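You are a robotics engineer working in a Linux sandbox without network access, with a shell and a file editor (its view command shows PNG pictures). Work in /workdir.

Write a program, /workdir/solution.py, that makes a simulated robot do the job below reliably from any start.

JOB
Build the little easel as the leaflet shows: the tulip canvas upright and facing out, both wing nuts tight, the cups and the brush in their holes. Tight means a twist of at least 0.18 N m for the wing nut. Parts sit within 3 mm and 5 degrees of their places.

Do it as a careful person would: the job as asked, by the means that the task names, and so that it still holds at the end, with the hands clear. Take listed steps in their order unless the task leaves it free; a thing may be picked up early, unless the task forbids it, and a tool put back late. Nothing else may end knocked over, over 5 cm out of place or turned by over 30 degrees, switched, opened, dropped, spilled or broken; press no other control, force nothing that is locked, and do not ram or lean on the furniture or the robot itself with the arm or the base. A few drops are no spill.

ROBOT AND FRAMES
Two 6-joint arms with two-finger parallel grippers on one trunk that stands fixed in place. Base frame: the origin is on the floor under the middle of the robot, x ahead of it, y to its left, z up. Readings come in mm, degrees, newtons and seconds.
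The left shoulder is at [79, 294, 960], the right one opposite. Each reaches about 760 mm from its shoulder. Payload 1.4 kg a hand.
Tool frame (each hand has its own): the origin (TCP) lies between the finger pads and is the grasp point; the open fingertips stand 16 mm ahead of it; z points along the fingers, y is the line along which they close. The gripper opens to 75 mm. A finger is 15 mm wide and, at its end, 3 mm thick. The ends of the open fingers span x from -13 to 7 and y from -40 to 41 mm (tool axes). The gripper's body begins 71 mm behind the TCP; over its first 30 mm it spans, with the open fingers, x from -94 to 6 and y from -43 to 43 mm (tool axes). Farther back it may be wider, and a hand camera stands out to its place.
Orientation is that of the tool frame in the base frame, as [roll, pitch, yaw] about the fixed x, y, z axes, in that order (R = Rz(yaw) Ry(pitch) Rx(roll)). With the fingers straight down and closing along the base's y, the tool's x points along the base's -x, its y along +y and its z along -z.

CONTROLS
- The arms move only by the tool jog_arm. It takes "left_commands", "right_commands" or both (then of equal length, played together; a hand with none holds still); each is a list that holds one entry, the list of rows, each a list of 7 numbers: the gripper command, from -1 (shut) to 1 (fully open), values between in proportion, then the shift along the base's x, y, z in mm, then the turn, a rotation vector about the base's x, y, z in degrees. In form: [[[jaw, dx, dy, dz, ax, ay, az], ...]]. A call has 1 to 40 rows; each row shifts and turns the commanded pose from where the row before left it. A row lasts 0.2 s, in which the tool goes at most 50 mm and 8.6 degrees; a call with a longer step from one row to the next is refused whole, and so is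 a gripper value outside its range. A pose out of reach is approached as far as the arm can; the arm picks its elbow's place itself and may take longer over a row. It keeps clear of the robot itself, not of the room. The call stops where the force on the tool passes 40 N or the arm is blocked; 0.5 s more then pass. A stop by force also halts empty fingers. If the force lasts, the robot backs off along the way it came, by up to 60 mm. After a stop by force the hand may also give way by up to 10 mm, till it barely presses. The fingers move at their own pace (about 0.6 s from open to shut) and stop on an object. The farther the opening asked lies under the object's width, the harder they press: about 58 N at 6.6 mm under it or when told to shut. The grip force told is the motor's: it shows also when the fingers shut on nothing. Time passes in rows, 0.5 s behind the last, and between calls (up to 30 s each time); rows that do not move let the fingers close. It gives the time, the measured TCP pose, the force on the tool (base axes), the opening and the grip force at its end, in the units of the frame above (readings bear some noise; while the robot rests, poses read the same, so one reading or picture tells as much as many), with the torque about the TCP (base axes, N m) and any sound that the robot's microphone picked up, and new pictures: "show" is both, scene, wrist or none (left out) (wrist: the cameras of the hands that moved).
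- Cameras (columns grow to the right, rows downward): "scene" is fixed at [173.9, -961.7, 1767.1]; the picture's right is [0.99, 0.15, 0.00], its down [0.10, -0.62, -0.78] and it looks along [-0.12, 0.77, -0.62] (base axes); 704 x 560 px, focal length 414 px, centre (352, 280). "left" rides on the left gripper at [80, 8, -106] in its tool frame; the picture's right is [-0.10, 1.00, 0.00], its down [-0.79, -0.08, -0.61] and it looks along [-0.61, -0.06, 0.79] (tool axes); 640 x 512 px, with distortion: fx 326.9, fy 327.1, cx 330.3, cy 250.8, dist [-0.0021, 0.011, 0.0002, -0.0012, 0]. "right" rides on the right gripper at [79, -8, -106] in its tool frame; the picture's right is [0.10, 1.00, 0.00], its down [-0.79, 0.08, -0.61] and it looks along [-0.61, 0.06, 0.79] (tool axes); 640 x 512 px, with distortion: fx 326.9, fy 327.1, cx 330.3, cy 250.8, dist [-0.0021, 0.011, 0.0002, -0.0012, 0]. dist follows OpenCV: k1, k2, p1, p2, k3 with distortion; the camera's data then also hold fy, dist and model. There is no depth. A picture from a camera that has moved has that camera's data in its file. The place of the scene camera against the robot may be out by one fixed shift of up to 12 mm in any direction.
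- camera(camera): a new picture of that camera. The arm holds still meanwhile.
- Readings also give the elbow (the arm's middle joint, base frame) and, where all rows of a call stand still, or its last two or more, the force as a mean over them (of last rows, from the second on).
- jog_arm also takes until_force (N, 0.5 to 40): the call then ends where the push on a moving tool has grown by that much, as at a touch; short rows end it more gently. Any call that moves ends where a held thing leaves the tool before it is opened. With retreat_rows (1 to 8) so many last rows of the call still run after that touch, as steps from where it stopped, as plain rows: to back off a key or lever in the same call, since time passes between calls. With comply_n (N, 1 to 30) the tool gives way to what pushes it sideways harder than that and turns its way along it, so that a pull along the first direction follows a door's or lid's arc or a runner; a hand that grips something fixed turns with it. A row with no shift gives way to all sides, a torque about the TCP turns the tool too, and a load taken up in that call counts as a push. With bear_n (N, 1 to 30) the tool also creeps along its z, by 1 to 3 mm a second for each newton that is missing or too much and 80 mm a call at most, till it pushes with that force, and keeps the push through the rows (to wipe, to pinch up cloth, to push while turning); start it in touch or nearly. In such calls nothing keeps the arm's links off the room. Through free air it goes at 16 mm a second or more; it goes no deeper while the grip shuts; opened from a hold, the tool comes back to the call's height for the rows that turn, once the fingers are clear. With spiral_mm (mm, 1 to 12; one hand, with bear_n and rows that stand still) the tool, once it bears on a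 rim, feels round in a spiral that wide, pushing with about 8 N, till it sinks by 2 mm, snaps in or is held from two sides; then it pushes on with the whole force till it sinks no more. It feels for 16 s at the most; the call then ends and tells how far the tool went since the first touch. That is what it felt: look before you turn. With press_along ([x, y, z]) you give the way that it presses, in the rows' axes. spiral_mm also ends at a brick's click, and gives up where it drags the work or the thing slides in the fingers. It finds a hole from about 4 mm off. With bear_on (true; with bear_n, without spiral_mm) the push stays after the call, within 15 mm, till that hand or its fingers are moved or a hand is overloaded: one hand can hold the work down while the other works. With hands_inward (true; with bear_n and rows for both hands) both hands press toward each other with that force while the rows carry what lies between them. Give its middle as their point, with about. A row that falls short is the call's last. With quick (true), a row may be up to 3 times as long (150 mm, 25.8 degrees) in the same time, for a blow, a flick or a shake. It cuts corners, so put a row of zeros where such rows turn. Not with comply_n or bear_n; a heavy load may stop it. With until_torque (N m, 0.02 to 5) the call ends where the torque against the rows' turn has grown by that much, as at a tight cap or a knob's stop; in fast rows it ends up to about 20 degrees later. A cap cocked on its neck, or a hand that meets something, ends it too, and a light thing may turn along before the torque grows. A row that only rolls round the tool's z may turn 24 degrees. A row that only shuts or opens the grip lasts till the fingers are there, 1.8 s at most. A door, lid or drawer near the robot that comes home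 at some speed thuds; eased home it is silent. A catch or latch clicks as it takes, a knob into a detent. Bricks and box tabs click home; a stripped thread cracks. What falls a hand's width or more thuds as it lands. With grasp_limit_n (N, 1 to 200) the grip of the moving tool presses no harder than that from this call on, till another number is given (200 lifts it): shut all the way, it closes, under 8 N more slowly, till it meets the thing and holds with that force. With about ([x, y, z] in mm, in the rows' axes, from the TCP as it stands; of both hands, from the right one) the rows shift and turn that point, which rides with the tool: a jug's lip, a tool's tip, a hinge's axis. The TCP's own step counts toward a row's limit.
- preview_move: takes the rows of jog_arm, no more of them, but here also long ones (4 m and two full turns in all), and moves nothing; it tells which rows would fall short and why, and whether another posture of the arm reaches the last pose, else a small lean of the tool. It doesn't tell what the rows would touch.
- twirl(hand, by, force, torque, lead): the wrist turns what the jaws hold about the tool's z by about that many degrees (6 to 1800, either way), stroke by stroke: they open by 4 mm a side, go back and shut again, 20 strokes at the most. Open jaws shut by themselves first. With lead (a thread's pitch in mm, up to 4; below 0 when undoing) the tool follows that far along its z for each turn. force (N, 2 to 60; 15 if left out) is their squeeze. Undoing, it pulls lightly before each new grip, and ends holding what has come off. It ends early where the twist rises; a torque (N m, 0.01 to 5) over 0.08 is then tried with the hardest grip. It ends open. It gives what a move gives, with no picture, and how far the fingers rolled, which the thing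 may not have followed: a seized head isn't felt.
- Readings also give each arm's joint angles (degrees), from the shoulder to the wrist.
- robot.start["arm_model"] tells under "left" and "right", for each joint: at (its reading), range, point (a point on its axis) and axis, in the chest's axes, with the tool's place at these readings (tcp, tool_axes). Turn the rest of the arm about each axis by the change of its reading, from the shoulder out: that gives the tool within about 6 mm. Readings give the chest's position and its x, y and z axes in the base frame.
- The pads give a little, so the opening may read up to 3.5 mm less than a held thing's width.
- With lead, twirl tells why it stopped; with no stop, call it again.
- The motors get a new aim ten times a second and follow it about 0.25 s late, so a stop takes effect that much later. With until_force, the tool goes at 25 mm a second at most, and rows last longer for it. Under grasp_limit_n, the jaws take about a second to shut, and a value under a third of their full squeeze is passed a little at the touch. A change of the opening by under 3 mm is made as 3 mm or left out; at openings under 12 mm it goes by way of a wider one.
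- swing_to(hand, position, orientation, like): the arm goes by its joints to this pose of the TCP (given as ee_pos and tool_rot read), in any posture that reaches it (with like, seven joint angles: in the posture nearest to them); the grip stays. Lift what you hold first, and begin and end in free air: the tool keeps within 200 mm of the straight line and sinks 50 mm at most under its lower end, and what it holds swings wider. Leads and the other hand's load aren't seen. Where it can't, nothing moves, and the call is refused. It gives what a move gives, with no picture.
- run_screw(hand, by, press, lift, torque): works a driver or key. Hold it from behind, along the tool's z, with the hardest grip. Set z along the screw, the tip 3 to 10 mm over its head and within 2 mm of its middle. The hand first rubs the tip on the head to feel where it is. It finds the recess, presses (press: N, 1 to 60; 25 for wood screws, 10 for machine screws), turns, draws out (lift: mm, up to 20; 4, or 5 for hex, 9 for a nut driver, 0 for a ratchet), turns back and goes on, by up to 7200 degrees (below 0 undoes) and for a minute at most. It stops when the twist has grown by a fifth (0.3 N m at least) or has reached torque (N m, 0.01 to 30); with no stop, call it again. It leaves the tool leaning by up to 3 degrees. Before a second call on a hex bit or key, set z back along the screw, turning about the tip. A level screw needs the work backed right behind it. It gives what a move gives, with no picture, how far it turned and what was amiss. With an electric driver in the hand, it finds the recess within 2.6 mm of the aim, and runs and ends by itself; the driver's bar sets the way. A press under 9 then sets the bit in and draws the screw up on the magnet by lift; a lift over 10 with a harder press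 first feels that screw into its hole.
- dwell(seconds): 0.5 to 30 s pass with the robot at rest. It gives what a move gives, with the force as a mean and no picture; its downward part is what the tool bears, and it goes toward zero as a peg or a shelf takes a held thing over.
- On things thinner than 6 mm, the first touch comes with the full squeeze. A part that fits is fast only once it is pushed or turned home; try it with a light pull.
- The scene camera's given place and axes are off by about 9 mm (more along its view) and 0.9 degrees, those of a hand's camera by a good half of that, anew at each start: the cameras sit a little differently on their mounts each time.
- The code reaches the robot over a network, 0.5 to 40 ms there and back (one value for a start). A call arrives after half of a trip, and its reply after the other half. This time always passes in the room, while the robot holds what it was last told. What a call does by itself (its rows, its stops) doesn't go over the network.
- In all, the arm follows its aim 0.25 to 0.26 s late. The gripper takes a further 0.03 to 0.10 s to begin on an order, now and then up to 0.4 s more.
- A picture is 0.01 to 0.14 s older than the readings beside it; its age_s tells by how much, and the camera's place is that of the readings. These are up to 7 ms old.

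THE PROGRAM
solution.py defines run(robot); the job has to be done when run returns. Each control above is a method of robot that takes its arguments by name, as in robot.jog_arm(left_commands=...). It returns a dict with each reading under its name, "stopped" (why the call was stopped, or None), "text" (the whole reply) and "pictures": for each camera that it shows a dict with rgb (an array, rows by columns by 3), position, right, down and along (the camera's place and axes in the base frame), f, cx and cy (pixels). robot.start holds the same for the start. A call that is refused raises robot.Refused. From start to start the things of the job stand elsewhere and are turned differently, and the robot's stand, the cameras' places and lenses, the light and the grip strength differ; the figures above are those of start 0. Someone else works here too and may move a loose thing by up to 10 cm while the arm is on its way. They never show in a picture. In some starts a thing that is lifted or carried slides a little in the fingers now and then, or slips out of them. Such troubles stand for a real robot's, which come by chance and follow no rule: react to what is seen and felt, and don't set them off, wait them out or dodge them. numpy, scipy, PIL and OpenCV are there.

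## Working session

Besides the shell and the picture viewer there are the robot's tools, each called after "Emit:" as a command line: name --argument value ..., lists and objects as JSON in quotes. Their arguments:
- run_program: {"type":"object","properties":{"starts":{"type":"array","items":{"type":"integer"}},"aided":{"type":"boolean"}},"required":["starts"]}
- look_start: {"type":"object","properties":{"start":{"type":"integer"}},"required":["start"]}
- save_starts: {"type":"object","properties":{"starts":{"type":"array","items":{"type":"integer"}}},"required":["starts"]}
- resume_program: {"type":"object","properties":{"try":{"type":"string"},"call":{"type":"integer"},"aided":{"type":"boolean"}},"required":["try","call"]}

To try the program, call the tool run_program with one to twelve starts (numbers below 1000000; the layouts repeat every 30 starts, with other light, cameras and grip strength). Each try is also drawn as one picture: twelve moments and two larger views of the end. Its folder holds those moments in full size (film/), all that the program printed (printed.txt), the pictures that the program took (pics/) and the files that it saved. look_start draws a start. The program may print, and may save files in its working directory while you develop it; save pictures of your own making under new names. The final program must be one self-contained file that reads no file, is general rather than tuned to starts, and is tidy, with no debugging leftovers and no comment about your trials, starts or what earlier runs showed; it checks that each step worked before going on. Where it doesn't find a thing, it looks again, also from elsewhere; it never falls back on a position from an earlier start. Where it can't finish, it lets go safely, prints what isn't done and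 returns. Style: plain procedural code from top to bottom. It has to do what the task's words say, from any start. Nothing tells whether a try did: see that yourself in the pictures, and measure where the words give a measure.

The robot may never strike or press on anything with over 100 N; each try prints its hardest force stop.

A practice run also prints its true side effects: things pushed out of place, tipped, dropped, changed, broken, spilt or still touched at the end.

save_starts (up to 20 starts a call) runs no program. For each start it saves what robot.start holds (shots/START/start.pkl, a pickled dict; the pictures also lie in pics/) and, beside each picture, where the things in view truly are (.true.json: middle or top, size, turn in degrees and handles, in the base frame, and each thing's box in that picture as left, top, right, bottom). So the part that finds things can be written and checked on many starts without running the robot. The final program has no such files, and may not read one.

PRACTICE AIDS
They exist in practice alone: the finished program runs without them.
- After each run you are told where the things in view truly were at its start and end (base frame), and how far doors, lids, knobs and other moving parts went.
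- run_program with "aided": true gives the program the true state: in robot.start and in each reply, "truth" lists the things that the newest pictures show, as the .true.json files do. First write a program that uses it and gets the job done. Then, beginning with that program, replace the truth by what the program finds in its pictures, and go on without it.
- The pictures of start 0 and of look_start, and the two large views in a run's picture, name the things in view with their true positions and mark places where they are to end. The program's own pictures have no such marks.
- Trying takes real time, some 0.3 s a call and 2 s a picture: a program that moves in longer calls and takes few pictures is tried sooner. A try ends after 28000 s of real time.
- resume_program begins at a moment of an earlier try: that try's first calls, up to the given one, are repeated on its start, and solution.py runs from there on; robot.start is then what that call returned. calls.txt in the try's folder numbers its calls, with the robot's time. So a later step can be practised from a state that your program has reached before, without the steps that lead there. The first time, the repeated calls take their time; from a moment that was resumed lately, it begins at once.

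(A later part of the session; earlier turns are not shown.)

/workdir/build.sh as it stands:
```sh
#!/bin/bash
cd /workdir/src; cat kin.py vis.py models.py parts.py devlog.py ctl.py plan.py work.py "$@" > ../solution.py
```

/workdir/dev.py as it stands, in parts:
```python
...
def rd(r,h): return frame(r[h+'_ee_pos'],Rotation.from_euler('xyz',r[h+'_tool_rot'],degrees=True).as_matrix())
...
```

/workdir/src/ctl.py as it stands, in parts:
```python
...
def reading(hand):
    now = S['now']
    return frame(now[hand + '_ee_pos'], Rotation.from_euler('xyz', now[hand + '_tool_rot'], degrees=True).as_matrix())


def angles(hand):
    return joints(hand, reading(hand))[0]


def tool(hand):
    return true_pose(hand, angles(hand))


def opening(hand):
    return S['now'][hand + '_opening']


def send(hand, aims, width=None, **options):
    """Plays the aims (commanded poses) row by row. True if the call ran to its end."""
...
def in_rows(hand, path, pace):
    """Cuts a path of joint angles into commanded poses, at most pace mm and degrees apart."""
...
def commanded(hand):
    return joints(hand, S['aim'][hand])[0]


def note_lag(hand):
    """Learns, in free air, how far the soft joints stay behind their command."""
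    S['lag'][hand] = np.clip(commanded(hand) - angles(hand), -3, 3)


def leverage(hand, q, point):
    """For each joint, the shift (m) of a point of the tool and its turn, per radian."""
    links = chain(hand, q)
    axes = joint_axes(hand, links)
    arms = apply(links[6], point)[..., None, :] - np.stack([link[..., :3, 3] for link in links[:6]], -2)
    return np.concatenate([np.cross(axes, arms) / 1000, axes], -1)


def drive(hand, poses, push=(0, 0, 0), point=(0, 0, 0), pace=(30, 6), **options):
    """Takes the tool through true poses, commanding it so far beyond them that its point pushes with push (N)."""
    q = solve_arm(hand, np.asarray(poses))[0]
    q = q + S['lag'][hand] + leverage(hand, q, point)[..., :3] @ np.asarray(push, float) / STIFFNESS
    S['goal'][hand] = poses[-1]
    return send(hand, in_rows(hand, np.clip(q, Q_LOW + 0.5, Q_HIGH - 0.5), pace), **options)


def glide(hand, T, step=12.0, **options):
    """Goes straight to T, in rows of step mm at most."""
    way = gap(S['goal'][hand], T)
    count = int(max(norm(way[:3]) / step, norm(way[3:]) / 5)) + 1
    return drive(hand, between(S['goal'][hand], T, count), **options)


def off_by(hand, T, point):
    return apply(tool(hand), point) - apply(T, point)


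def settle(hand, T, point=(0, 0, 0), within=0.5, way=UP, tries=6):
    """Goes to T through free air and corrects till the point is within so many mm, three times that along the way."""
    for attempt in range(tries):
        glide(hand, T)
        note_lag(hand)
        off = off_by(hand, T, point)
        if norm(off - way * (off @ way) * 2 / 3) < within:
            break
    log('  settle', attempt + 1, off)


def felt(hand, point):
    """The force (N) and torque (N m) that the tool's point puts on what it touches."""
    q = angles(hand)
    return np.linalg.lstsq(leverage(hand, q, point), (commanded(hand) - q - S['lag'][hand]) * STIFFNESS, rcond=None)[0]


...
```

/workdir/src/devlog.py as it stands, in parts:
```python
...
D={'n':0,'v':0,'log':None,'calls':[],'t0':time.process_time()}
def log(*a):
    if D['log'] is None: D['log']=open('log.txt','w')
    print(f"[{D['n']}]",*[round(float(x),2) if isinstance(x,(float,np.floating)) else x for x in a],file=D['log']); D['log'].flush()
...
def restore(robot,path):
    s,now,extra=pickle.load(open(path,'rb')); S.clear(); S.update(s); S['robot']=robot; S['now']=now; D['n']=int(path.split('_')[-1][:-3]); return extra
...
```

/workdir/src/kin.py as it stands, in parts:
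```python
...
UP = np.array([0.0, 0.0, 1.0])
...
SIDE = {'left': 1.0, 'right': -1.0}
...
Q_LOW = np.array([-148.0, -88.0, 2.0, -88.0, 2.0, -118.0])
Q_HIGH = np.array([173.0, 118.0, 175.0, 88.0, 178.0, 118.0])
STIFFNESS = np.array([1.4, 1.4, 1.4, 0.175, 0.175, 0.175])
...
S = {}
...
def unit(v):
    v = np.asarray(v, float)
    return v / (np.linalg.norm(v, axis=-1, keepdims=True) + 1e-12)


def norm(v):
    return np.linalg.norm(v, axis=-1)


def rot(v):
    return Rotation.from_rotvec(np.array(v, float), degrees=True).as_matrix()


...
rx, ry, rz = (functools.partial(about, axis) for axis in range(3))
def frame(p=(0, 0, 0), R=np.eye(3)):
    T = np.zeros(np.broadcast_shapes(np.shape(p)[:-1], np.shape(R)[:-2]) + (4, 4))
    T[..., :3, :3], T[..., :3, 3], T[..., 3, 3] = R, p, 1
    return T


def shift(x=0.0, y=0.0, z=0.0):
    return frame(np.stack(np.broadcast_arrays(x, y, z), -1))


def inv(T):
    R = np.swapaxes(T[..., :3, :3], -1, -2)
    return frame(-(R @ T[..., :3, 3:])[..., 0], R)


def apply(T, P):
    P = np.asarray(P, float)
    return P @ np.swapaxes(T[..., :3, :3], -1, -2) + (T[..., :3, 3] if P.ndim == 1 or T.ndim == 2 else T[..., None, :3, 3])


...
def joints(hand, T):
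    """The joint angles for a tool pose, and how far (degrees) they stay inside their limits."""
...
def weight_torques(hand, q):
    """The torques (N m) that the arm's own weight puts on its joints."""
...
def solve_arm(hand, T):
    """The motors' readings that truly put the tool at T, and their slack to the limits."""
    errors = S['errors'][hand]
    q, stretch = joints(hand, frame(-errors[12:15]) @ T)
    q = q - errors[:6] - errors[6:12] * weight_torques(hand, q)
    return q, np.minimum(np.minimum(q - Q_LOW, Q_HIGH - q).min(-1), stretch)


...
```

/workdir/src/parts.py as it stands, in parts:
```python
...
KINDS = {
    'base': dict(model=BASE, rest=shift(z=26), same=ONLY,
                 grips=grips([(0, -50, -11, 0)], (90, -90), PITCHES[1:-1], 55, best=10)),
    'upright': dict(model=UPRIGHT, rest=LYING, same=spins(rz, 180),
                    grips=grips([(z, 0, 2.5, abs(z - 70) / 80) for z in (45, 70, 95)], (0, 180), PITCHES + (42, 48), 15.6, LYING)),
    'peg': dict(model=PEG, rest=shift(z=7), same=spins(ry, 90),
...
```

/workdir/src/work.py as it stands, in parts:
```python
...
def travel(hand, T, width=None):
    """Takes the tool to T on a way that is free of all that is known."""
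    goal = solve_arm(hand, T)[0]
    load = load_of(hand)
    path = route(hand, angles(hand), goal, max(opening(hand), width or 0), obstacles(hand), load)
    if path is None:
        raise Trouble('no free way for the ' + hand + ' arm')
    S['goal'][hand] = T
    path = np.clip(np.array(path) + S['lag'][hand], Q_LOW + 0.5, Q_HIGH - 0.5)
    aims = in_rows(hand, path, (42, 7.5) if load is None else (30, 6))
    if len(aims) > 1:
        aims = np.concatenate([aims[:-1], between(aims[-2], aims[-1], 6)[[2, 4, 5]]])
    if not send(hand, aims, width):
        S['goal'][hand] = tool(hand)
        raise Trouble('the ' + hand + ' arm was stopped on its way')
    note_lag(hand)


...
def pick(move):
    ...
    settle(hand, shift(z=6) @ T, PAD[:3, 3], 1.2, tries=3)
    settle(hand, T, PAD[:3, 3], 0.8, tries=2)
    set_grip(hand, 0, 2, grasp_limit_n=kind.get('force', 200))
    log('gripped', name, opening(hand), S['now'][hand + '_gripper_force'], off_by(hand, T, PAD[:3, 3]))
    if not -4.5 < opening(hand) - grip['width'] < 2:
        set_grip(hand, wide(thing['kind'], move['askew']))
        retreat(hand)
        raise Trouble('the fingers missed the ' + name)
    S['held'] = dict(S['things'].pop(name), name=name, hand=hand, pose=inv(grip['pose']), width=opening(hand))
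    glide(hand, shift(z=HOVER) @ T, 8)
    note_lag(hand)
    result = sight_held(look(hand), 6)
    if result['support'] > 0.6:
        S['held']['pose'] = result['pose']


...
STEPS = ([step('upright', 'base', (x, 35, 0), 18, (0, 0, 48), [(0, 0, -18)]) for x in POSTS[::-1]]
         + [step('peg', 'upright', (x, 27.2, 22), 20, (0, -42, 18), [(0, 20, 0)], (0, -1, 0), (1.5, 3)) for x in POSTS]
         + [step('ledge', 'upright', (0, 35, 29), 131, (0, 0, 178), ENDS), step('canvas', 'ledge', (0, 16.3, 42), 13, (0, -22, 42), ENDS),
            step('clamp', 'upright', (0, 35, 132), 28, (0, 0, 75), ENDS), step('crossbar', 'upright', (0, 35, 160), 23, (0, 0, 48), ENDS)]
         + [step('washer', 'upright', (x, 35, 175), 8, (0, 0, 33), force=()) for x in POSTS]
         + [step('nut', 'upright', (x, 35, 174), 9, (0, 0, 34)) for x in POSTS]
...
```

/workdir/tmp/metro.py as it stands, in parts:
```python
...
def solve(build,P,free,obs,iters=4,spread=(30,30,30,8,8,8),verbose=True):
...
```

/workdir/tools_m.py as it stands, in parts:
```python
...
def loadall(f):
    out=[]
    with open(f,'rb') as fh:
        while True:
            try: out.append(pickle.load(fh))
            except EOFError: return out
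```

View /workdir/start0/pics/000_scene.png

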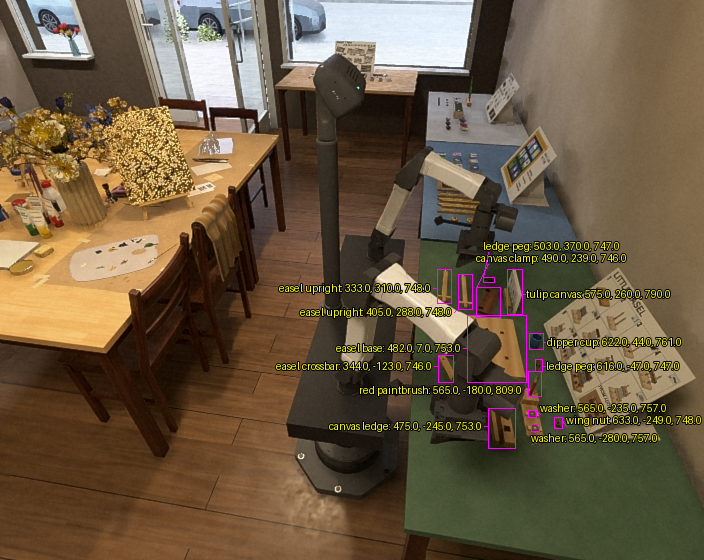

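```bash
cd /workdir; ls runs/013_start63 runs/013_start75; grep -v "fit " runs/013_start75/log.txt | tail -40; grep -v "fit " runs/013_start63/log.txt | tail -22; tail -5 runs/013_start63/calls.txt | cut -c1-200
```

```text
runs/013_start63:
calls.pk
calls.txt
film
film.png
fits.pk
log.txt
pics
printed.txt
solution.py
state_54.pk
state_80.pk
views.pk

runs/013_start75:
calls.pk
calls.txt
film
film.png
fits.pk
log.txt
pics
printed.txt
solution.py
state_54.pk
state_78.pk
state_88.pk
views.pk
[8] mount left [-7.85 -1.61 10.25  0.24 -0.33  0.16] 0.96
[27] mount right [ 1.67  1.87  4.9   0.19 -0.24  0.1 ] 0.99
[40] ['base', 'ledge', 'canvas', 'clamp', 'crossbar', 'brush', 'upright 1', 'peg 1', 'washer 1', 'cup 1', 'upright 2', 'peg 2', 'washer 2', 'cup 2', 'nut 1', 'nut 2', 'rack', 'stand', 'leaflet']
[40] calibrate 9 [2.   3.06] [ 0.2 -1.   0.4  2.2  1.2  4.3  0.   0.   0.1  0.5  0.6 -0.   4.9 -0.8 -0.7 -0.2 -0.1 -0.5  0.1 -0.1 -0. ] [ 0.6 -0.5 -0.3  0.3  2.  -2.8  0.   0.   0.1  0.4  0.6 -0.  -4.9  0.8  0.9  0.1 -0.1 -0.6  0.   0.1 -0. ]
[40] calibrate 9 [1.99 3.05] [ 0.2 -1.   0.4  2.2  1.2  4.3  0.   0.   0.1  0.5  0.6 -0.   4.9 -0.8 -0.7 -0.2 -0.1 -0.5  0.1 -0.1 -0. ] [ 0.6 -0.5 -0.3  0.3  2.  -2.8  0.   0.   0.1  0.4  0.6 -0.  -4.9  0.8  0.9  0.1 -0.1 -0.6  0.   0.1 -0. ]
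[42] calibrate 10 [1.99 3.05] [ 0.2 -1.1  0.3  2.4  1.1  4.3  0.   0.   0.1  0.5  0.6 -0.   5.  -0.8 -2.9 -0.2 -0.1 -0.8 -0.  -0.1 -0. ] [ 0.6 -0.5 -0.3  0.3  2.  -2.8  0.   0.   0.1  0.4  0.6 -0.  -5.   0.8  0.9  0.1 -0.1 -0.6  0.   0.1 -0. ]
[44] calibrate 11 [2.05 3.11] [ 0.2 -0.9  0.2  2.4  1.2  4.3  0.   0.   0.1  0.5  0.5  0.   4.6 -0.8 -2.8 -0.  -0.2 -1.1 -0.1 -0.1 -0.1] [ 0.6 -0.5 -0.3  0.3  2.  -2.8  0.   0.   0.1  0.4  0.6 -0.  -4.6  0.8  0.9  0.1 -0.1 -0.6  0.   0.1 -0. ]
[46] calibrate 12 [2.56 3.43] [ 0.3 -1.   0.5  2.4  1.2  4.3  0.   0.   0.1  0.4  0.4  0.   4.6 -1.  -2.5  0.1 -0.3 -0.8 -0.1 -0.  -0.1] [ 0.6 -0.4 -0.3  0.3  2.  -2.8  0.   0.   0.1  0.4  0.6 -0.  -4.6  1.   0.9  0.1 -0.1 -0.6  0.1  0.1 -0. ]
[49] calibrate 13 [2.63 3.62] [ 0.  -1.   0.5  2.4  1.2  4.3  0.   0.   0.1  0.4  0.4  0.   5.3 -1.2 -2.5  0.  -0.3 -0.8 -0.1 -0.  -0.1] [ 0.4 -0.1 -0.  -0.4  2.  -3.2  0.   0.   0.   0.5  0.6  0.  -5.3  1.2  1.5  0.2 -0.1 -1.2 -0.   0.1 -0. ]
[51] calibrate 14 [2.49 4.53] [ 0.  -1.   0.5  2.4  1.2  4.3  0.   0.   0.1  0.4  0.4  0.   6.1 -0.9 -2.5  0.1 -0.3 -0.8 -0.1 -0.  -0.1] [ 0.5  0.4 -0.6 -0.4  2.2 -3.2  0.   0.   0.1  0.4  0.4  0.  -6.1  0.9  2.9  0.  -0.1 -1.4 -0.2  0.2  0.1]
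[53] calibrate 15 [2.67 4.18] [ 0.1 -1.   0.5  2.4  1.2  4.3  0.   0.   0.1  0.4  0.4  0.   6.  -1.2 -2.5  0.1 -0.3 -0.7 -0.1 -0.  -0.1] [ 0.5  0.  -0.2 -0.4  2.2 -3.2  0.   0.   0.1  0.4  0.4  0.  -6.   1.2  2.1 -0.3 -0.1 -1.  -0.2  0.   0.1]
[54] frame [-6.47 -1.11  0.    0.    0.    0.08]
[54] === MOVE upright 1 left 1.46 0.0 True
[58]   settle 1 [ 0.75 -0.14 -0.41]
[59]   settle 1 [ 0.22 -0.32 -0.54]
[60] gripped upright 1 15.1 60.0 [-0.18 -0.32 -0.45]
[65] watch 53 [0.54 0.76] [453.84 -19.42 931.14]
[67] line_up 2 [-1.86 -0.5  -0.54  0.04  0.48 -0.99] [0.38 0.34 0.43 0.23 0.34 0.52]
[68]   settle 1 [ 0.21 -0.19 -0.56]
[70] line_up 2 [ 1.06 -0.16  0.14  0.07 -0.05 -0.07] [0.34 0.28 0.35 0.23 0.35 0.55]
[72]   settle 2 [ 0.43  0.76 -0.91]
[78]   settle 6 [-0.89 -0.99 -2.5 ]
[79] entered? [ 0.25  0.19 16.56] 18 [-0.61 -1.06 -2.1  -0.41 -0.32  0.55]
[80] spiral [-0.17  0.15 10.51] 18 [-5.25 -0.95  0.6  -0.03 -1.21  1.5 ]
[81] home? [0.45 0.12 3.55] [-2.96 -2.13 -2.34 -0.46 -0.93  1.36]
[82] pushed 2 [0.47 1.16 0.33] [-0.03 -0.09 -0.14] [-2.86 -1.79 -2.45 -0.17 -0.75  1.18] [2.0, -0.3, 1.8]
[83] pushed 5 [-0.44  1.37 -0.67] [0.16 0.18 0.03] [-1.92 -1.05 -5.19 -0.14 -0.51  0.75] [2.2, 0.6, 5.1]
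[84] eased [0.06 0.02 0.82] [ 1.04  0.32 -0.2   0.07  0.26 -0.32]
[87]   TRUTH easel base [  0.   0. -13.] yaw 0.0 tilt 0 [740.0, 766.0]
[87]   TRUTH easel upright [55. 35. 82.] yaw -180.0 tilt 0 [748.0, 949.0]
[88] === MOVE upright 2 left 1.6 0.0 True
[91] TROUBLE the upright 2 is not where it was
[40] calibrate 10 [2.22 5.5 ] [ 0.3 -0.3 -0.1  1.9  0.3  3.1  0.   0.   0.1  0.5  0.6  0.   2.2  2.2  0.8 -0.  -0.1 -0.4  0.  -0.  -0. ] [ 0.4 -0.3 -0.3  1.   1.3  2.7  0.   0.   0.1  0.4  0.6  0.  -2.2 -2.2  1.3  0.1 -0.1 -0.6  0.1  0.1  0. ]
[40] calibrate 10 [2.22 5.49] [ 0.3 -0.3 -0.1  1.9  0.3  3.1  0.   0.   0.1  0.5  0.6  0.   2.2  2.2  0.9 -0.  -0.1 -0.4  0.  -0.  -0. ] [ 0.4 -0.3 -0.3  1.   1.3  2.7  0.   0.   0.1  0.4  0.6  0.  -2.2 -2.2  1.3  0.1 -0.1 -0.6  0.1  0.1  0. ]
[42] calibrate 11 [2.35 5.14] [ 0.  -0.3  0.4  1.4  0.1  2.4  0.   0.   0.1  0.6  0.5  0.   2.7  2.   0.7 -0.  -0.  -0.7 -0.  -0.1 -0. ] [ 0.2 -0.3 -0.3  1.   1.3  2.8  0.   0.   0.1  0.4  0.6  0.  -2.7 -2.   1.3  0.1 -0.1 -0.6  0.1  0.1  0. ]
[44] calibrate 12 [3.29 6.5 ] [-0.   0.1  0.   1.3  0.1  2.3  0.   0.   0.1  0.5  0.3  0.   2.4  2.1  1.3 -0.  -0.1 -0.9 -0.2 -0.1 -0.1] [ 0.1 -0.3 -0.3  1.   1.3  2.8  0.   0.   0.1  0.4  0.6  0.  -2.4 -2.1  1.3  0.1 -0.1 -0.6  0.1  0.1  0. ]
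[46] calibrate 13 [2.99 7.81] [ 0.   0.   0.1  1.3  0.1  2.4  0.   0.   0.1  0.5  0.3  0.   2.2  2.1  1.5  0.1 -0.3 -1.  -0.1 -0.  -0.1] [ 0.2 -0.3 -0.3  1.   1.3  2.8  0.   0.   0.1  0.4  0.6  0.  -2.2 -2.1  1.3  0.1 -0.1 -0.6  0.1  0.1  0. ]
[49] calibrate 14 [3.15 7.85] [-0.1  0.   0.1  1.4  0.1  2.4  0.   0.   0.1  0.5  0.3  0.   2.2  1.8  1.5  0.1 -0.3 -1.  -0.1 -0.  -0.1] [ 0.1 -0.4  0.2  0.5  1.3  2.5  0.   0.   0.1  0.4  0.5 -0.  -2.2 -1.8  1.1  0.2 -0.1 -1.   0.   0.1 -0. ]
[51] calibrate 15 [3.18 7.85] [-0.1  0.   0.1  1.4  0.1  2.4  0.   0.   0.1  0.5  0.3  0.   2.4  1.9  1.5  0.1 -0.3 -1.  -0.1 -0.  -0.1] [ 0.1 -0.2  0.1  0.5  1.3  2.5  0.   0.   0.1  0.4  0.4 -0.  -2.4 -1.9  1.4  0.2 -0.2 -1.1 -0.1  0.1 -0. ]
[53] calibrate 16 [3.18 7.84] [-0.   0.   0.1  1.4  0.1  2.4  0.   0.   0.1  0.5  0.3  0.   2.4  1.7  1.5  0.1 -0.3 -1.  -0.1 -0.  -0.1] [ 0.1 -0.5  0.4  0.4  1.3  2.6  0.   0.   0.1  0.4  0.3 -0.  -2.4 -1.7  1.9  0.1 -0.3 -0.6 -0.1  0.  -0. ]
[54] frame [-6.6  -1.65  0.    0.    0.   -0.11]
[54] === MOVE upright 1 left 1.38 0.0 True
[59]   settle 2 [-0.14  0.58 -1.01]
[60]   settle 1 [0.26 0.14 0.43]
[61] gripped upright 1 15.1 50.7 [-0.27 -0.34  0.44]
[66] watch 50 [0.58 0.85] [ 413.49 -158.52  928.27]
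[68] line_up 2 [-1.8  -0.06  0.68  0.09  1.11 -0.19] [0.41 0.34 0.4  0.21 0.41 0.5 ]
[71]   settle 3 [ 1.14 -0.95  0.69]
[73] line_up 2 [ 1.33 -1.09  0.56 -0.04 -0.09 -0.3 ] [0.34 0.26 0.29 0.21 0.41 0.55]
[75]   settle 2 [-0.87 -0.17 -0.18]
[80]   settle 5 [-0.06  0.11 -0.34]
[81] entered? [ 2.49 -1.3  18.42] 18 [ 1.89 -0.55 -1.82 -0.2   0.34 -0.36]
[82] spiral [ 3.36 -2.97 18.42] 18 [ 1.2  -0.71 -0.93  0.48  0.26 -0.31]
[83] TROUBLE the upright 1 did not go in
79 120.4 s jog_arm
80 121.2 s jog_arm
81 122.9 s jog_arm
82 131.3 s jog_arm
83 131.3 s camera
```

```bash
cd /workdir; cat > src/t7.py <<'EOF'
def run(robot):
    restore(robot,'/workdir/runs/013_start63/state_80.pk'); st=STEPS[0]; held=S['held']; h=held['hand']; W=S['things']['base']['pose']
    X=inv(W)@tool(h)@held['pose']; goal=st['goal']@(rz(180) if X[0,0]<0 else np.eye(4)); log(X[:3,3],angles(h))
    T=W@goal@inv(held['pose']); tip=apply(held['pose'],(0,0,-18)); rng=np.random.default_rng(0)
    def back():
        S['goal'][h]=tool(h); glide(h,shift(z=30)@T,4); note_lag(h)
    for i in range(5):
        e=2.2*np.array([np.cos(i*1.3),np.sin(i*1.3),0])
        settle(h,frame(e+[0,0,21])@T,tip,.8,tries=2)
        t0=S['now']['time']
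        r=S['now']=robot.jog_arm(**{h+'_commands':[[[S['jaw'][h],0,0,0,0,0,0]]*3]},bear_n=3,spiral_mm=4,press_along=[0,0,-1]); D['n']+=1
        log('builtin',e,off_by(h,T,tip),r['time']-t0,r['stopped'],[l for l in r['text'].split('\n') if not l.startswith(('left','right','chest','time'))])
        S['aim'][h]=reading(h); S['lag'][h]*=0; back()
EOF
./build.sh t7.py; sed -n 1,5p runs/013_start63/calls.txt; grep -n "^80 " runs/013_start63/calls.txt
```

```text
1 3.0 s jog_arm
2 6.1 s jog_arm
3 7.7 s jog_arm
4 7.7 s camera
5 9.3 s jog_arm
80:80 121.2 s jog_arm
```

Emit:
resume_program --try "013_start63" --call 80 --aided true

```text
start 63: the program ran to its end; ended at 222 s after 19 calls; force stops 0; side effects: hframe post0 is still touched; picture: runs/016_start63/film.png
truly, at the start (base frame, mm): easel base middle [443.0, -30.0, 753.0], turned -92.0 degrees; canvas ledge middle [437.0, -279.0, 753.0], turned 79.0 degrees; tulip canvas middle [525.0, 210.0, 790.0], turned -90.0 degrees; canvas clamp middle [593.0, 126.0, 746.0], turned 76.0 degrees; easel crossbar middle [580.0, -169.0, 746.0], turned -71.0 degrees; red paintbrush middle [515.0, -230.0, 809.0], turned -90.0 degrees; easel upright middle [347.0, 257.0, 748.0], turned 94.0 degrees; ledge peg middle [445.0, 149.0, 747.0], turned -40.0 degrees; washer middle [515.0, -285.0, 757.0], turned -90.0 degrees; dipper cup middle [279.0, -216.0, 761.0], turned 87.0 degrees; easel upright middle [249.0, 245.0, 748.0], turned 89.0 degrees; ledge peg middle [596.0, -57.0, 747.0], turned -142.0 degrees; washer middle [515.0, -330.0, 757.0], turned -90.0 degrees; dipper cup middle [350.0, -314.0, 761.0], turned 113.0 degrees; wing nut middle [275.0, -273.0, 748.0], turned 11.0 degrees;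 wing nut middle [323.0, 77.0, 748.0], turned -180.0 degrees
truly, at the end (base frame, mm): easel base middle [440.0, -25.0, 753.0], turned -91.0 degrees; canvas ledge middle [437.0, -279.0, 753.0], turned 79.0 degrees; tulip canvas middle [525.0, 210.0, 790.0], turned -90.0 degrees; canvas clamp middle [593.0, 126.0, 746.0], turned 76.0 degrees; easel crossbar middle [580.0, -169.0, 746.0], turned -71.0 degrees; red paintbrush middle [515.0, -230.0, 809.0], turned -90.0 degrees; easel upright middle [473.0, -83.0, 849.0], turned 89.0 degrees; ledge peg middle [445.0, 149.0, 747.0], turned -40.0 degrees; washer middle [515.0, -285.0, 757.0], turned -90.0 degrees; dipper cup middle [279.0, -216.0, 761.0], turned 87.0 degrees; easel upright middle [249.0, 245.0, 748.0], turned 89.0 degrees; ledge peg middle [596.0, -57.0, 747.0], turned -142.0 degrees; washer middle [515.0, -330.0, 757.0], turned -90.0 degrees; dipper cup middle [350.0, -314.0, 761.0], turned 113.0 degrees; wing nut middle [323.0, 77.0, 748.0], turned -180.0 degrees; leaflet middle [754.0, 34.0, 873.0], turned -91.0 degrees
```

```bash
cd /workdir; cat runs/016_start63/log.txt | cut -c1-420
```

```text
[80] [54.88 35.   20.16] [ 30.28  45.44  89.01  -4.54  35.75 -38.93]
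[82]   settle 2 [ 1.81  0.75 -0.56]
[83] builtin [2.2 0.  0. ] [ 12.51 -10.78  16.65] 18.5 None ['the left tool went since the first touch: [3.0, -1.1, -0.8]']
[86]   settle 2 [-0.21  4.63 -3.09]
[87] builtin [0.59 2.12 0.  ] [-0.46  0.96 16.78] 17.2 None ['the left tool went since the first touch: [-0.8, -0.3, -0.4]']
[90]   settle 2 [-2.11  1.77 -2.62]
[91] builtin [-1.89  1.13  0.  ] [-0.75 -1.35  3.92] 11.6 stopped in row 3 (left hand): it sank and bears again, or is held from two sides; the commanded pose is now the measured one ['the left tool went since the first touch: [-0.1, -4.3, -15.2]', 'stopped in row 3 (left hand): it sank and bears again, or is held from two sides; the commanded pose is now the measured one']
[93]   settle 1 [-0.24 -0.39  1.28]
[94] builtin [-1.6  -1.51  0.  ] [  6.55 -15.52  17.37] 19.4 None ['the left tool went since the first touch: [-0.9, -0.6, -1.0]']
[97]   settle 2 [-1.78  3.86 -4.82]
[98] builtin [ 1.03 -1.94  0.  ] [-0.81 -0.79 -1.78] 18.7 None ['the left tool went since the first touch: [0.1, 2.3, -0.6]']
```

```bash
cd /workdir; python - <<'EOF'
import re
s=open('src/ctl.py').read()
s=s.replace("q = q + S['lag'][hand] + leverage(hand, q, point)[..., :3] @ np.asarray(push, float) / STIFFNESS",
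"q = q + S['lag'][hand] + (leverage(hand, q, point)[..., :3] * np.asarray(push, float)[..., None, :]).sum(-1) / STIFFNESS")
open('src/ctl.py','w').write(s)
EOF
cat > src/t7.py <<'EOF'
def lean_keys(T,tip,out,d,keys):
    """keys: rows, lean, along, height, side force, press"""
    keys=np.array(keys,float); rows=np.concatenate([np.linspace(a[1:],b[1:],int(b[0])+1)[1:] for a,b in zip(keys,keys[1:])]) if len(keys)>1 else keys[:,1:]
    pivot=apply(T,tip)
    poses=frame(pivot+rows[:,1:2]*d+rows[:,2:3]*out,rot(rows[:,:1]*np.cross(out,d)))@frame(-pivot)@T
    return poses,rows[:,3:4]*d-rows[:,4:5]*out
def run(robot):
    restore(robot,'/workdir/runs/013_start63/state_80.pk'); st=STEPS[0]; held=S['held']; h=held['hand']; W=S['things']['base']['pose']
    X=inv(W)@tool(h)@held['pose']; goal=st['goal']@(rz(180) if X[0,0]<0 else np.eye(4)); log(X[:3,3],angles(h))
    T=W@goal@inv(held['pose']); tip=apply(held['pose'],(0,0,-18)); rng=np.random.default_rng(0); E=shift(z=18)@T
    for i in range(12):
        e=1.5*np.array([np.cos(i*1.3),np.sin(i*1.3),0]); d=W[:3,:3]@unit([(1,1,0),(1,-1,0),(-1,-1,0),(-1,1,0)][i%4]); a=7
        F=frame(e)@E
        settle(h,lean_keys(F,tip,UP,d,[(0,a,-3.5,5,0,0)])[0][0],tip,1.2,tries=3)
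        K=[(0,a,-3.5,5,0,0),(4,a,-3.5,-1.5,0,0),(2,a,-3.5,-1.5,0,1),(6,a,2,-1.5,1.2,1),(2,a,2,-2,1.2,1),(6,0,1,-4,.3,1.5),(2,0,0,-5,0,1.5)]
        out=[]
        for k0,k1 in ((0,3),(2,5),(4,7)):
            P,f=lean_keys(F,tip,UP,d,K[k0:k1]); drive(h,P,f,tip); o=off_by(h,E,tip); out.append(np.array([o@d,o@np.cross(UP,d),o[2]]))
        log('lean',i,np.array([e@d,e@np.cross(UP,d)]),*out)
        drive(h,[tool(h)]*2); glide(h,shift(z=10)@E,4); glide(h,shift(z=8)@E,4); note_lag(h)
EOF
./build.sh t7.py
```

```text
(no output)
```

Emit:
resume_program --try "013_start63" --call 80 --aided false

```text
start 63: the program ran to its end; ended at 254 s after 97 calls; force stops 0; side effects: hframe post0 is still touched; picture: runs/017_start63/film.png
truly, at the start (base frame, mm): easel base middle [443.0, -30.0, 753.0], turned -92.0 degrees; canvas ledge middle [437.0, -279.0, 753.0], turned 79.0 degrees; tulip canvas middle [525.0, 210.0, 790.0], turned -90.0 degrees; canvas clamp middle [593.0, 126.0, 746.0], turned 76.0 degrees; easel crossbar middle [580.0, -169.0, 746.0], turned -71.0 degrees; red paintbrush middle [515.0, -230.0, 809.0], turned -90.0 degrees; easel upright middle [347.0, 257.0, 748.0], turned 94.0 degrees; ledge peg middle [445.0, 149.0, 747.0], turned -40.0 degrees; washer middle [515.0, -285.0, 757.0], turned -90.0 degrees; dipper cup middle [279.0, -216.0, 761.0], turned 87.0 degrees; easel upright middle [249.0, 245.0, 748.0], turned 89.0 degrees; ledge peg middle [596.0, -57.0, 747.0], turned -142.0 degrees; washer middle [515.0, -330.0, 757.0], turned -90.0 degrees; dipper cup middle [350.0, -314.0, 761.0], turned 113.0 degrees; wing nut middle [275.0, -273.0, 748.0], turned 11.0 degrees; wing nut middle [323.0, 77.0, 748.0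], turned -180.0 degrees
truly, at the end (base frame, mm): easel base middle [443.0, -28.0, 753.0], turned -92.0 degrees; canvas ledge middle [437.0, -279.0, 753.0], turned 79.0 degrees; tulip canvas middle [525.0, 210.0, 790.0], turned -90.0 degrees; canvas clamp middle [593.0, 126.0, 746.0], turned 76.0 degrees; easel crossbar middle [580.0, -169.0, 746.0], turned -71.0 degrees; red paintbrush middle [515.0, -230.0, 809.0], turned -90.0 degrees; easel upright middle [476.0, -83.0, 868.0], turned 88.0 degrees; ledge peg middle [445.0, 149.0, 747.0], turned -40.0 degrees; dipper cup middle [279.0, -216.0, 761.0], turned 87.0 degrees; easel upright middle [249.0, 245.0, 748.0], turned 89.0 degrees; ledge peg middle [596.0, -57.0, 747.0], turned -142.0 degrees; washer middle [515.0, -330.0, 757.0], turned -90.0 degrees; dipper cup middle [350.0, -314.0, 761.0], turned 113.0 degrees; wing nut middle [275.0, -273.0, 748.0], turned 11.0 degrees; wing nut middle [323.0, 77.0, 748.0], turned -180.0 degrees; leaflet middle [754.0, 34.0, 873.0], turned -91.0 degrees
```

```bash
cd /workdir; cat runs/017_start63/log.txt | cut -c1-220
```

```text
[80] [54.88 35.   20.16] [ 30.28  45.44  89.01  -4.54  35.75 -38.93]
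[83]   settle 3 [-1.49  0.89 -1.98]
[86] lean 0 [1.02 1.1 ] [-0.96  2.07  0.8 ] [ 0.25 -1.16 -3.63] [ -0.63   0.86 -15.67]
[90]   settle 1 [ 0.14 -0.37 -0.12]
[93] lean 1 [-1.28 -0.79] [-5.81 -2.    1.09] [ 3.46 -0.83  0.98] [-1.19 -0.86 -5.76]
[99]   settle 3 [ 0.91 -0.48  1.7 ]
[102] lean 2 [1.44 0.42] [-1.82 -1.06  0.31] [ 0.98 -0.8  -1.07] [ 1.57 -0.72 -2.78]
[108]   settle 3 [-1.52  1.42 -1.97]
[111] lean 3 [-1.5  -0.01] [-5.51 -1.36  0.37] [ 2.03 -0.51 -0.37] [-1.86 -0.92  0.14]
[116]   settle 2 [0.83 0.43 0.59]
[119] lean 4 [ 1.45 -0.39] [-1.28 -0.78 -2.39] [-0.58 -1.04 -5.15] [ -1.43   1.12 -16.35]
[124]   settle 2 [ 0.5  -0.21  0.31]
[127] lean 5 [-1.29  0.76] [-5.77 -1.22  0.69] [ 3.6  -0.67  0.48] [-1.32 -1.34 -5.26]
[132]   settle 2 [-1.02  0.56  0.78]
[135] lean 6 [ 1.04 -1.08] [ 0.56 -0.06 -1.35] [ 1.45 -0.97 -2.34] [ 2.62 -1.61 -4.99]
[141]   settle 3 [-0.25 -0.43 -0.05]
[144] lean 7 [-0.72  1.32] [-5.75  0.56  0.19] [ 2.8   2.07 -3.11] [ -0.38   1.76 -11.71]
[149]   settle 2 [0.92 0.05 0.13]
[152] lean 8 [ 0.34 -1.46] [-2.54 -2.34  0.2 ] [-0.22 -1.07 -0.5 ] [-1.77 -1.66 -7.91]
[156]   settle 1 [-0.08  0.14  1.85]
[159] lean 9 [0.07 1.5 ] [-3.71  0.19  1.12] [1.97 1.09 0.76] [ -0.85  -1.73 -11.15]
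[163]   settle 1 [-0.04  0.01 -1.81]
[166] lean 10 [-0.46 -1.43] [-1.84 -0.77  0.31] [ 2.13 -1.24 -0.6 ] [ 2.26  0.49 -1.61]
[171]   settle 2 [0.04 0.22 1.42]
[174] lean 11 [0.83 1.25] [-2.89  0.82  0.19] [ 2.53  1.88 -4.53] [  0.2    1.94 -12.19]
```

```bash
cd /workdir; cat > tmp/l1.py <<'EOF'
exec(open('/workdir/dev.py').read())
for d in ['runs/013_start63','runs/013_start75','runs/012_start35','runs/012_start47']:
  cs=loadall(d+'/calls.pk')
  for h in SIDE:
    X=[];Y=[];V=[]
    for c in cs:
        if c['hand']!=h or c['n']>59: continue
        qc=joints(h,c['aims'][-1])[0]; q=joints(h,rd(c['now'],h))[0]; v=qc-joints(h,c['aims'][0])[0]
        if np.abs(v).max()<3: continue
        X.append(weight_torques(h,q)); Y.append(qc-q); V.append(np.clip((qc-joints(h,c['aims'][1])[0])*4,-1,1))
    X,Y,V=map(np.array,(X,Y,V))
    out=[]
    for j in range(6):
        A=np.column_stack([X[:,j],V[:,j],np.ones(len(X))]); w=np.linalg.solve(A.T@A+np.diag([1e-2,1e-2,1e-2]),A.T@Y[:,j]); out.append('%5.2f %5.2f %5.2f|%.2f/%.2f'%(*w,(Y[:,j]-A@w).std(),Y[:,j].std()))
    print(d[-2:],h[0],len(X),'  '.join(out))
print(X.std(0),X.mean(0))
EOF
python tmp/l1.py
```

```text
63 l 15  0.00  0.14  0.01|0.19/0.22   0.06  0.18 -0.32|0.16/0.26  -0.11  0.08  0.31|0.24/0.28   0.02  0.12  0.09|0.20/0.22   0.03  0.21 -0.02|0.14/0.18  -0.05  0.19 -0.08|0.12/0.20
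63 r 12  0.00  0.07  0.08|0.13/0.14   0.11  0.16 -0.61|0.13/0.31  -0.22 -0.13  0.96|0.31/0.33  -0.84 -0.03  0.15|0.20/0.38  -0.49  0.14  0.05|0.15/0.20  -0.01  0.01  0.09|0.21/0.21
75 l 14  0.00  0.14 -0.00|0.15/0.18   0.02  0.18 -0.05|0.25/0.29  -0.04 -0.04  0.31|0.29/0.29  -0.38  0.09 -0.20|0.24/0.29  -0.41  0.12  0.03|0.14/0.18   0.71  0.11  0.10|0.16/0.18
75 r 12  0.00  0.15  0.01|0.12/0.17  -0.00  0.32  0.01|0.12/0.27   0.01  0.17 -0.12|0.29/0.33  -0.12  0.11  0.16|0.28/0.30  -0.59  0.18 -0.01|0.12/0.21  -0.31  0.10  0.05|0.17/0.19
35 l 10  0.00  0.14 -0.09|0.08/0.14  -0.02  0.28 -0.07|0.10/0.24   0.14  0.22 -0.56|0.18/0.27   0.02  0.11 -0.13|0.10/0.13   0.18  0.10 -0.11|0.09/0.12   0.00  0.19 -0.03|0.13/0.23
35 r 10  0.00  0.09 -0.04|0.09/0.12   0.01  0.23 -0.07|0.12/0.23  -0.19  0.14  0.75|0.11/0.19  -0.27 -0.01  0.10|0.14/0.16   0.07  0.20 -0.03|0.14/0.22  -0.01  0.14 -0.12|0.14/0.19
47 l 10  0.00  0.13 -0.08|0.12/0.16  -0.07  0.29  0.32|0.13/0.24   0.00  0.25 -0.04|0.17/0.29   0.07  0.06 -0.03|0.17/0.18  -0.60  0.13  0.03|0.06/0.15  -0.00  0.05 -0.06|0.14/0.15
47 r 10  0.00  0.07 -0.01|0.10/0.12   0.07  0.11 -0.48|0.10/0.16  -0.18  0.13  0.85|0.13/0.20   0.38  0.20 -0.02|0.07/0.15   0.17  0.18  0.07|0.14/0.21  -0.01  0.13 -0.07|0.09/0.15
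[0.   0.88 0.22 0.23 0.05 0.  ] [ 0.    5.44  4.79  0.23  0.01 -0.  ]
```

```bash
cd /workdir
python - <<'EOF'
s=open('src/ctl.py').read()
a=s.index('def note_lag'); b=s.index('def leverage')
s=s[:a]+s[b:]
a=s.index('def drive'); b=s.index('def glide')
s=s[:a]+'''def beyond(hand, q, push=(0, 0, 0), point=(0, 0, 0)):
    """The command with which the soft joints reach q, bear the load, and push (N) with a point of the tool."""
    loads, held = [(point, push)], S['held']
    if held and held['hand'] == hand:
        loads.append((apply(held['pose'], KINDS[held['kind']]['middle']), UP * held['weight']))
    torque = sum((leverage(hand, q, at)[..., :3] * np.asarray(force, float)[..., None, :]).sum(-1) for at, force in loads)
    return np.clip(q + S['lag'][hand] + torque / STIFFNESS, Q_LOW + 0.5, Q_HIGH - 0.5)


def drive(hand, poses, push=(0, 0, 0), point=(0, 0, 0), pace=(30, 6), **options):
    """Takes the tool through true poses."""
    S['goal'][hand] = poses[-1]
    return send(hand, in_rows(hand, beyond(hand, solve_arm(hand, np.asarray(poses))[0], push, point), pace), **options)


'''+s[b:]
a=s.index('def settle'); b=s.index('def felt')
s=s[:a]+'''def settle(hand, T, point=(0, 0, 0), within=1.0, way=UP, tries=4, **options):
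    """Goes to T through free air and corrects till the point is within so many mm, twice that along the way."""
    offs = []
    for attempt in range(tries):
        glide(hand, T, **options)
        off = off_by(hand, T, point)
        offs.append(off)
        if norm(off - way * (off @ way) / 2) < within:
            break
        S['lag'][hand] += 0.5 * np.clip(solve_arm(hand, T)[0] - angles(hand), -2, 2)
    log('  settle', *offs)


'''+s[b:]
s=s.replace("(commanded(hand) - q - S['lag'][hand]) * STIFFNESS","(commanded(hand) - beyond(hand, q)) * STIFFNESS")
open('src/ctl.py','w').write(s)
s=open('src/work.py').read()
s=s.replace("""    S['goal'][hand] = T
    path = np.clip(np.array(path) + S['lag'][hand], Q_LOW + 0.5, Q_HIGH - 0.5)
    aims = in_rows(hand, path, (42, 7.5) if load is None else (30, 6))""","""    S['goal'][hand], S['lag'][hand] = T, np.zeros(6)
    aims = in_rows(hand, beyond(hand, np.array(path)), (42, 7.5) if load is None else (30, 6))""")
s=s.replace("    note_lag(hand)\n","")
s=s.replace("pose=inv(grip['pose']), width=opening(hand))","pose=inv(grip['pose']), width=opening(hand), weight=kind['weight'])")
open('src/work.py','w').write(s)
s=open('src/parts.py').read()
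for k,w,m in (('base',6.5,(0,0,-12)),('upright',.33,(0,0,70)),('peg',.03,(0,-9,0)),('ledge',1.3,(0,-10,12)),('canvas',.6,(0,0,45)),('clamp',.62,(0,-15,6)),('crossbar',.25,(0,0,6)),('washer',.04,(0,0,1)),('nut',.15,(0,0,7)),('cup',.15,(0,0,20)),('brush',.06,(0,0,65))):
    s=s.replace("'%s': dict(model=%s, "%(k,k.upper()),"'%s': dict(model=%s, weight=%s, middle=%s, "%(k,k.upper(),w,m))
open('src/parts.py','w').write(s)
EOF
grep -n note_lag src/*.py | grep -v "^src/t"; tail -22 src/parts.py | cut -c1-170
```

```text
# For each kind of part: its model, how it rests on the table, the turns that leave it the same, and the ways to hold it.
KINDS = {
    'base': dict(model=BASE, weight=6.5, middle=(0, 0, -12), rest=shift(z=26), same=ONLY,
                 grips=grips([(0, -50, -11, 0)], (90, -90), PITCHES[1:-1], 55, best=10)),
    'upright': dict(model=UPRIGHT, weight=0.33, middle=(0, 0, 70), rest=LYING, same=spins(rz, 180),
                    grips=grips([(z, 0, 2.5, abs(z - 70) / 80) for z in (45, 70, 95)], (0, 180), PITCHES + (42, 48), 15.6, LYING)),
    'peg': dict(model=PEG, weight=0.03, middle=(0, -9, 0), rest=shift(z=7), same=spins(ry, 90),
                grips=grips([(0, -13, -4.8, 0)], (90, -90), PITCHES + (48,), 13.8)),
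    'ledge': dict(model=LEDGE, weight=1.3, middle=(0, -10, 12), rest=shift(), same=ONLY,
                  grips=grips([(x, -10.3, 9, abs(x) / 60) for x in (-78, -72, -35, 0, 35, 72, 78)], (0, 180), PITCHES + (48,), 50.8)),
    'canvas': dict(model=CANVAS, weight=0.6, middle=(0, 0, 45), rest=shift(z=5), same=ONLY,
                   grips=grips([(x, 0, 68, abs(x) / 40) for x in (-30, -20, -10, 0, 10, 20, 30)], (0, 180), PITCHES, 12)),
    'clamp': dict(model=CLAMP, weight=0.62, middle=(0, -15, 6), rest=shift(), same=ONLY,
                  grips=grips([(x, -14.6, 2.5, abs(x) / 30) for x in (-25, -12, 0, 12, 25)], (0, 180), PITCHES, 56)),
    'crossbar': dict(model=CROSSBAR, weight=0.25, middle=(0, 0, 6), rest=shift(), same=spins(rz, 180),
                     grips=grips([(x, 0, 2.5, abs(x) / 30) for x in (-25, -12, 0, 12, 25)], (0,), PITCHES, 22)),
    'washer': dict(model=WASHER, weight=0.04, middle=(0, 0, 1), rest=shift(), same=spins(rz, 10), grips=grips([(0, 0, -2.5, 0)], (0,), PITCHES[2:-2], 20, best=8)),
    'nut': dict(model=NUT, weight=0.15, middle=(0, 0, 7), rest=shift(), same=spins(rz, 180), grips=grips([(0, 0, 2.5, 0)], (0,), PITCHES, 13.8, best=25)),
    'cup': dict(model=CUP, weight=0.15, middle=(0, 0, 20), rest=shift(), same=spins(rz, 15), grips=grips([(0, 0, 25, 0)], (0,), PITCHES, 33, best=15)),
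    'brush': dict(model=BRUSH, weight=0.06, middle=(0, 0, 65), rest=shift(z=4), same=spins(rz, 15), grips=grips([(0, 0, 55, 0)], (0,), PITCHES, 9.6, best=30)),
}
```

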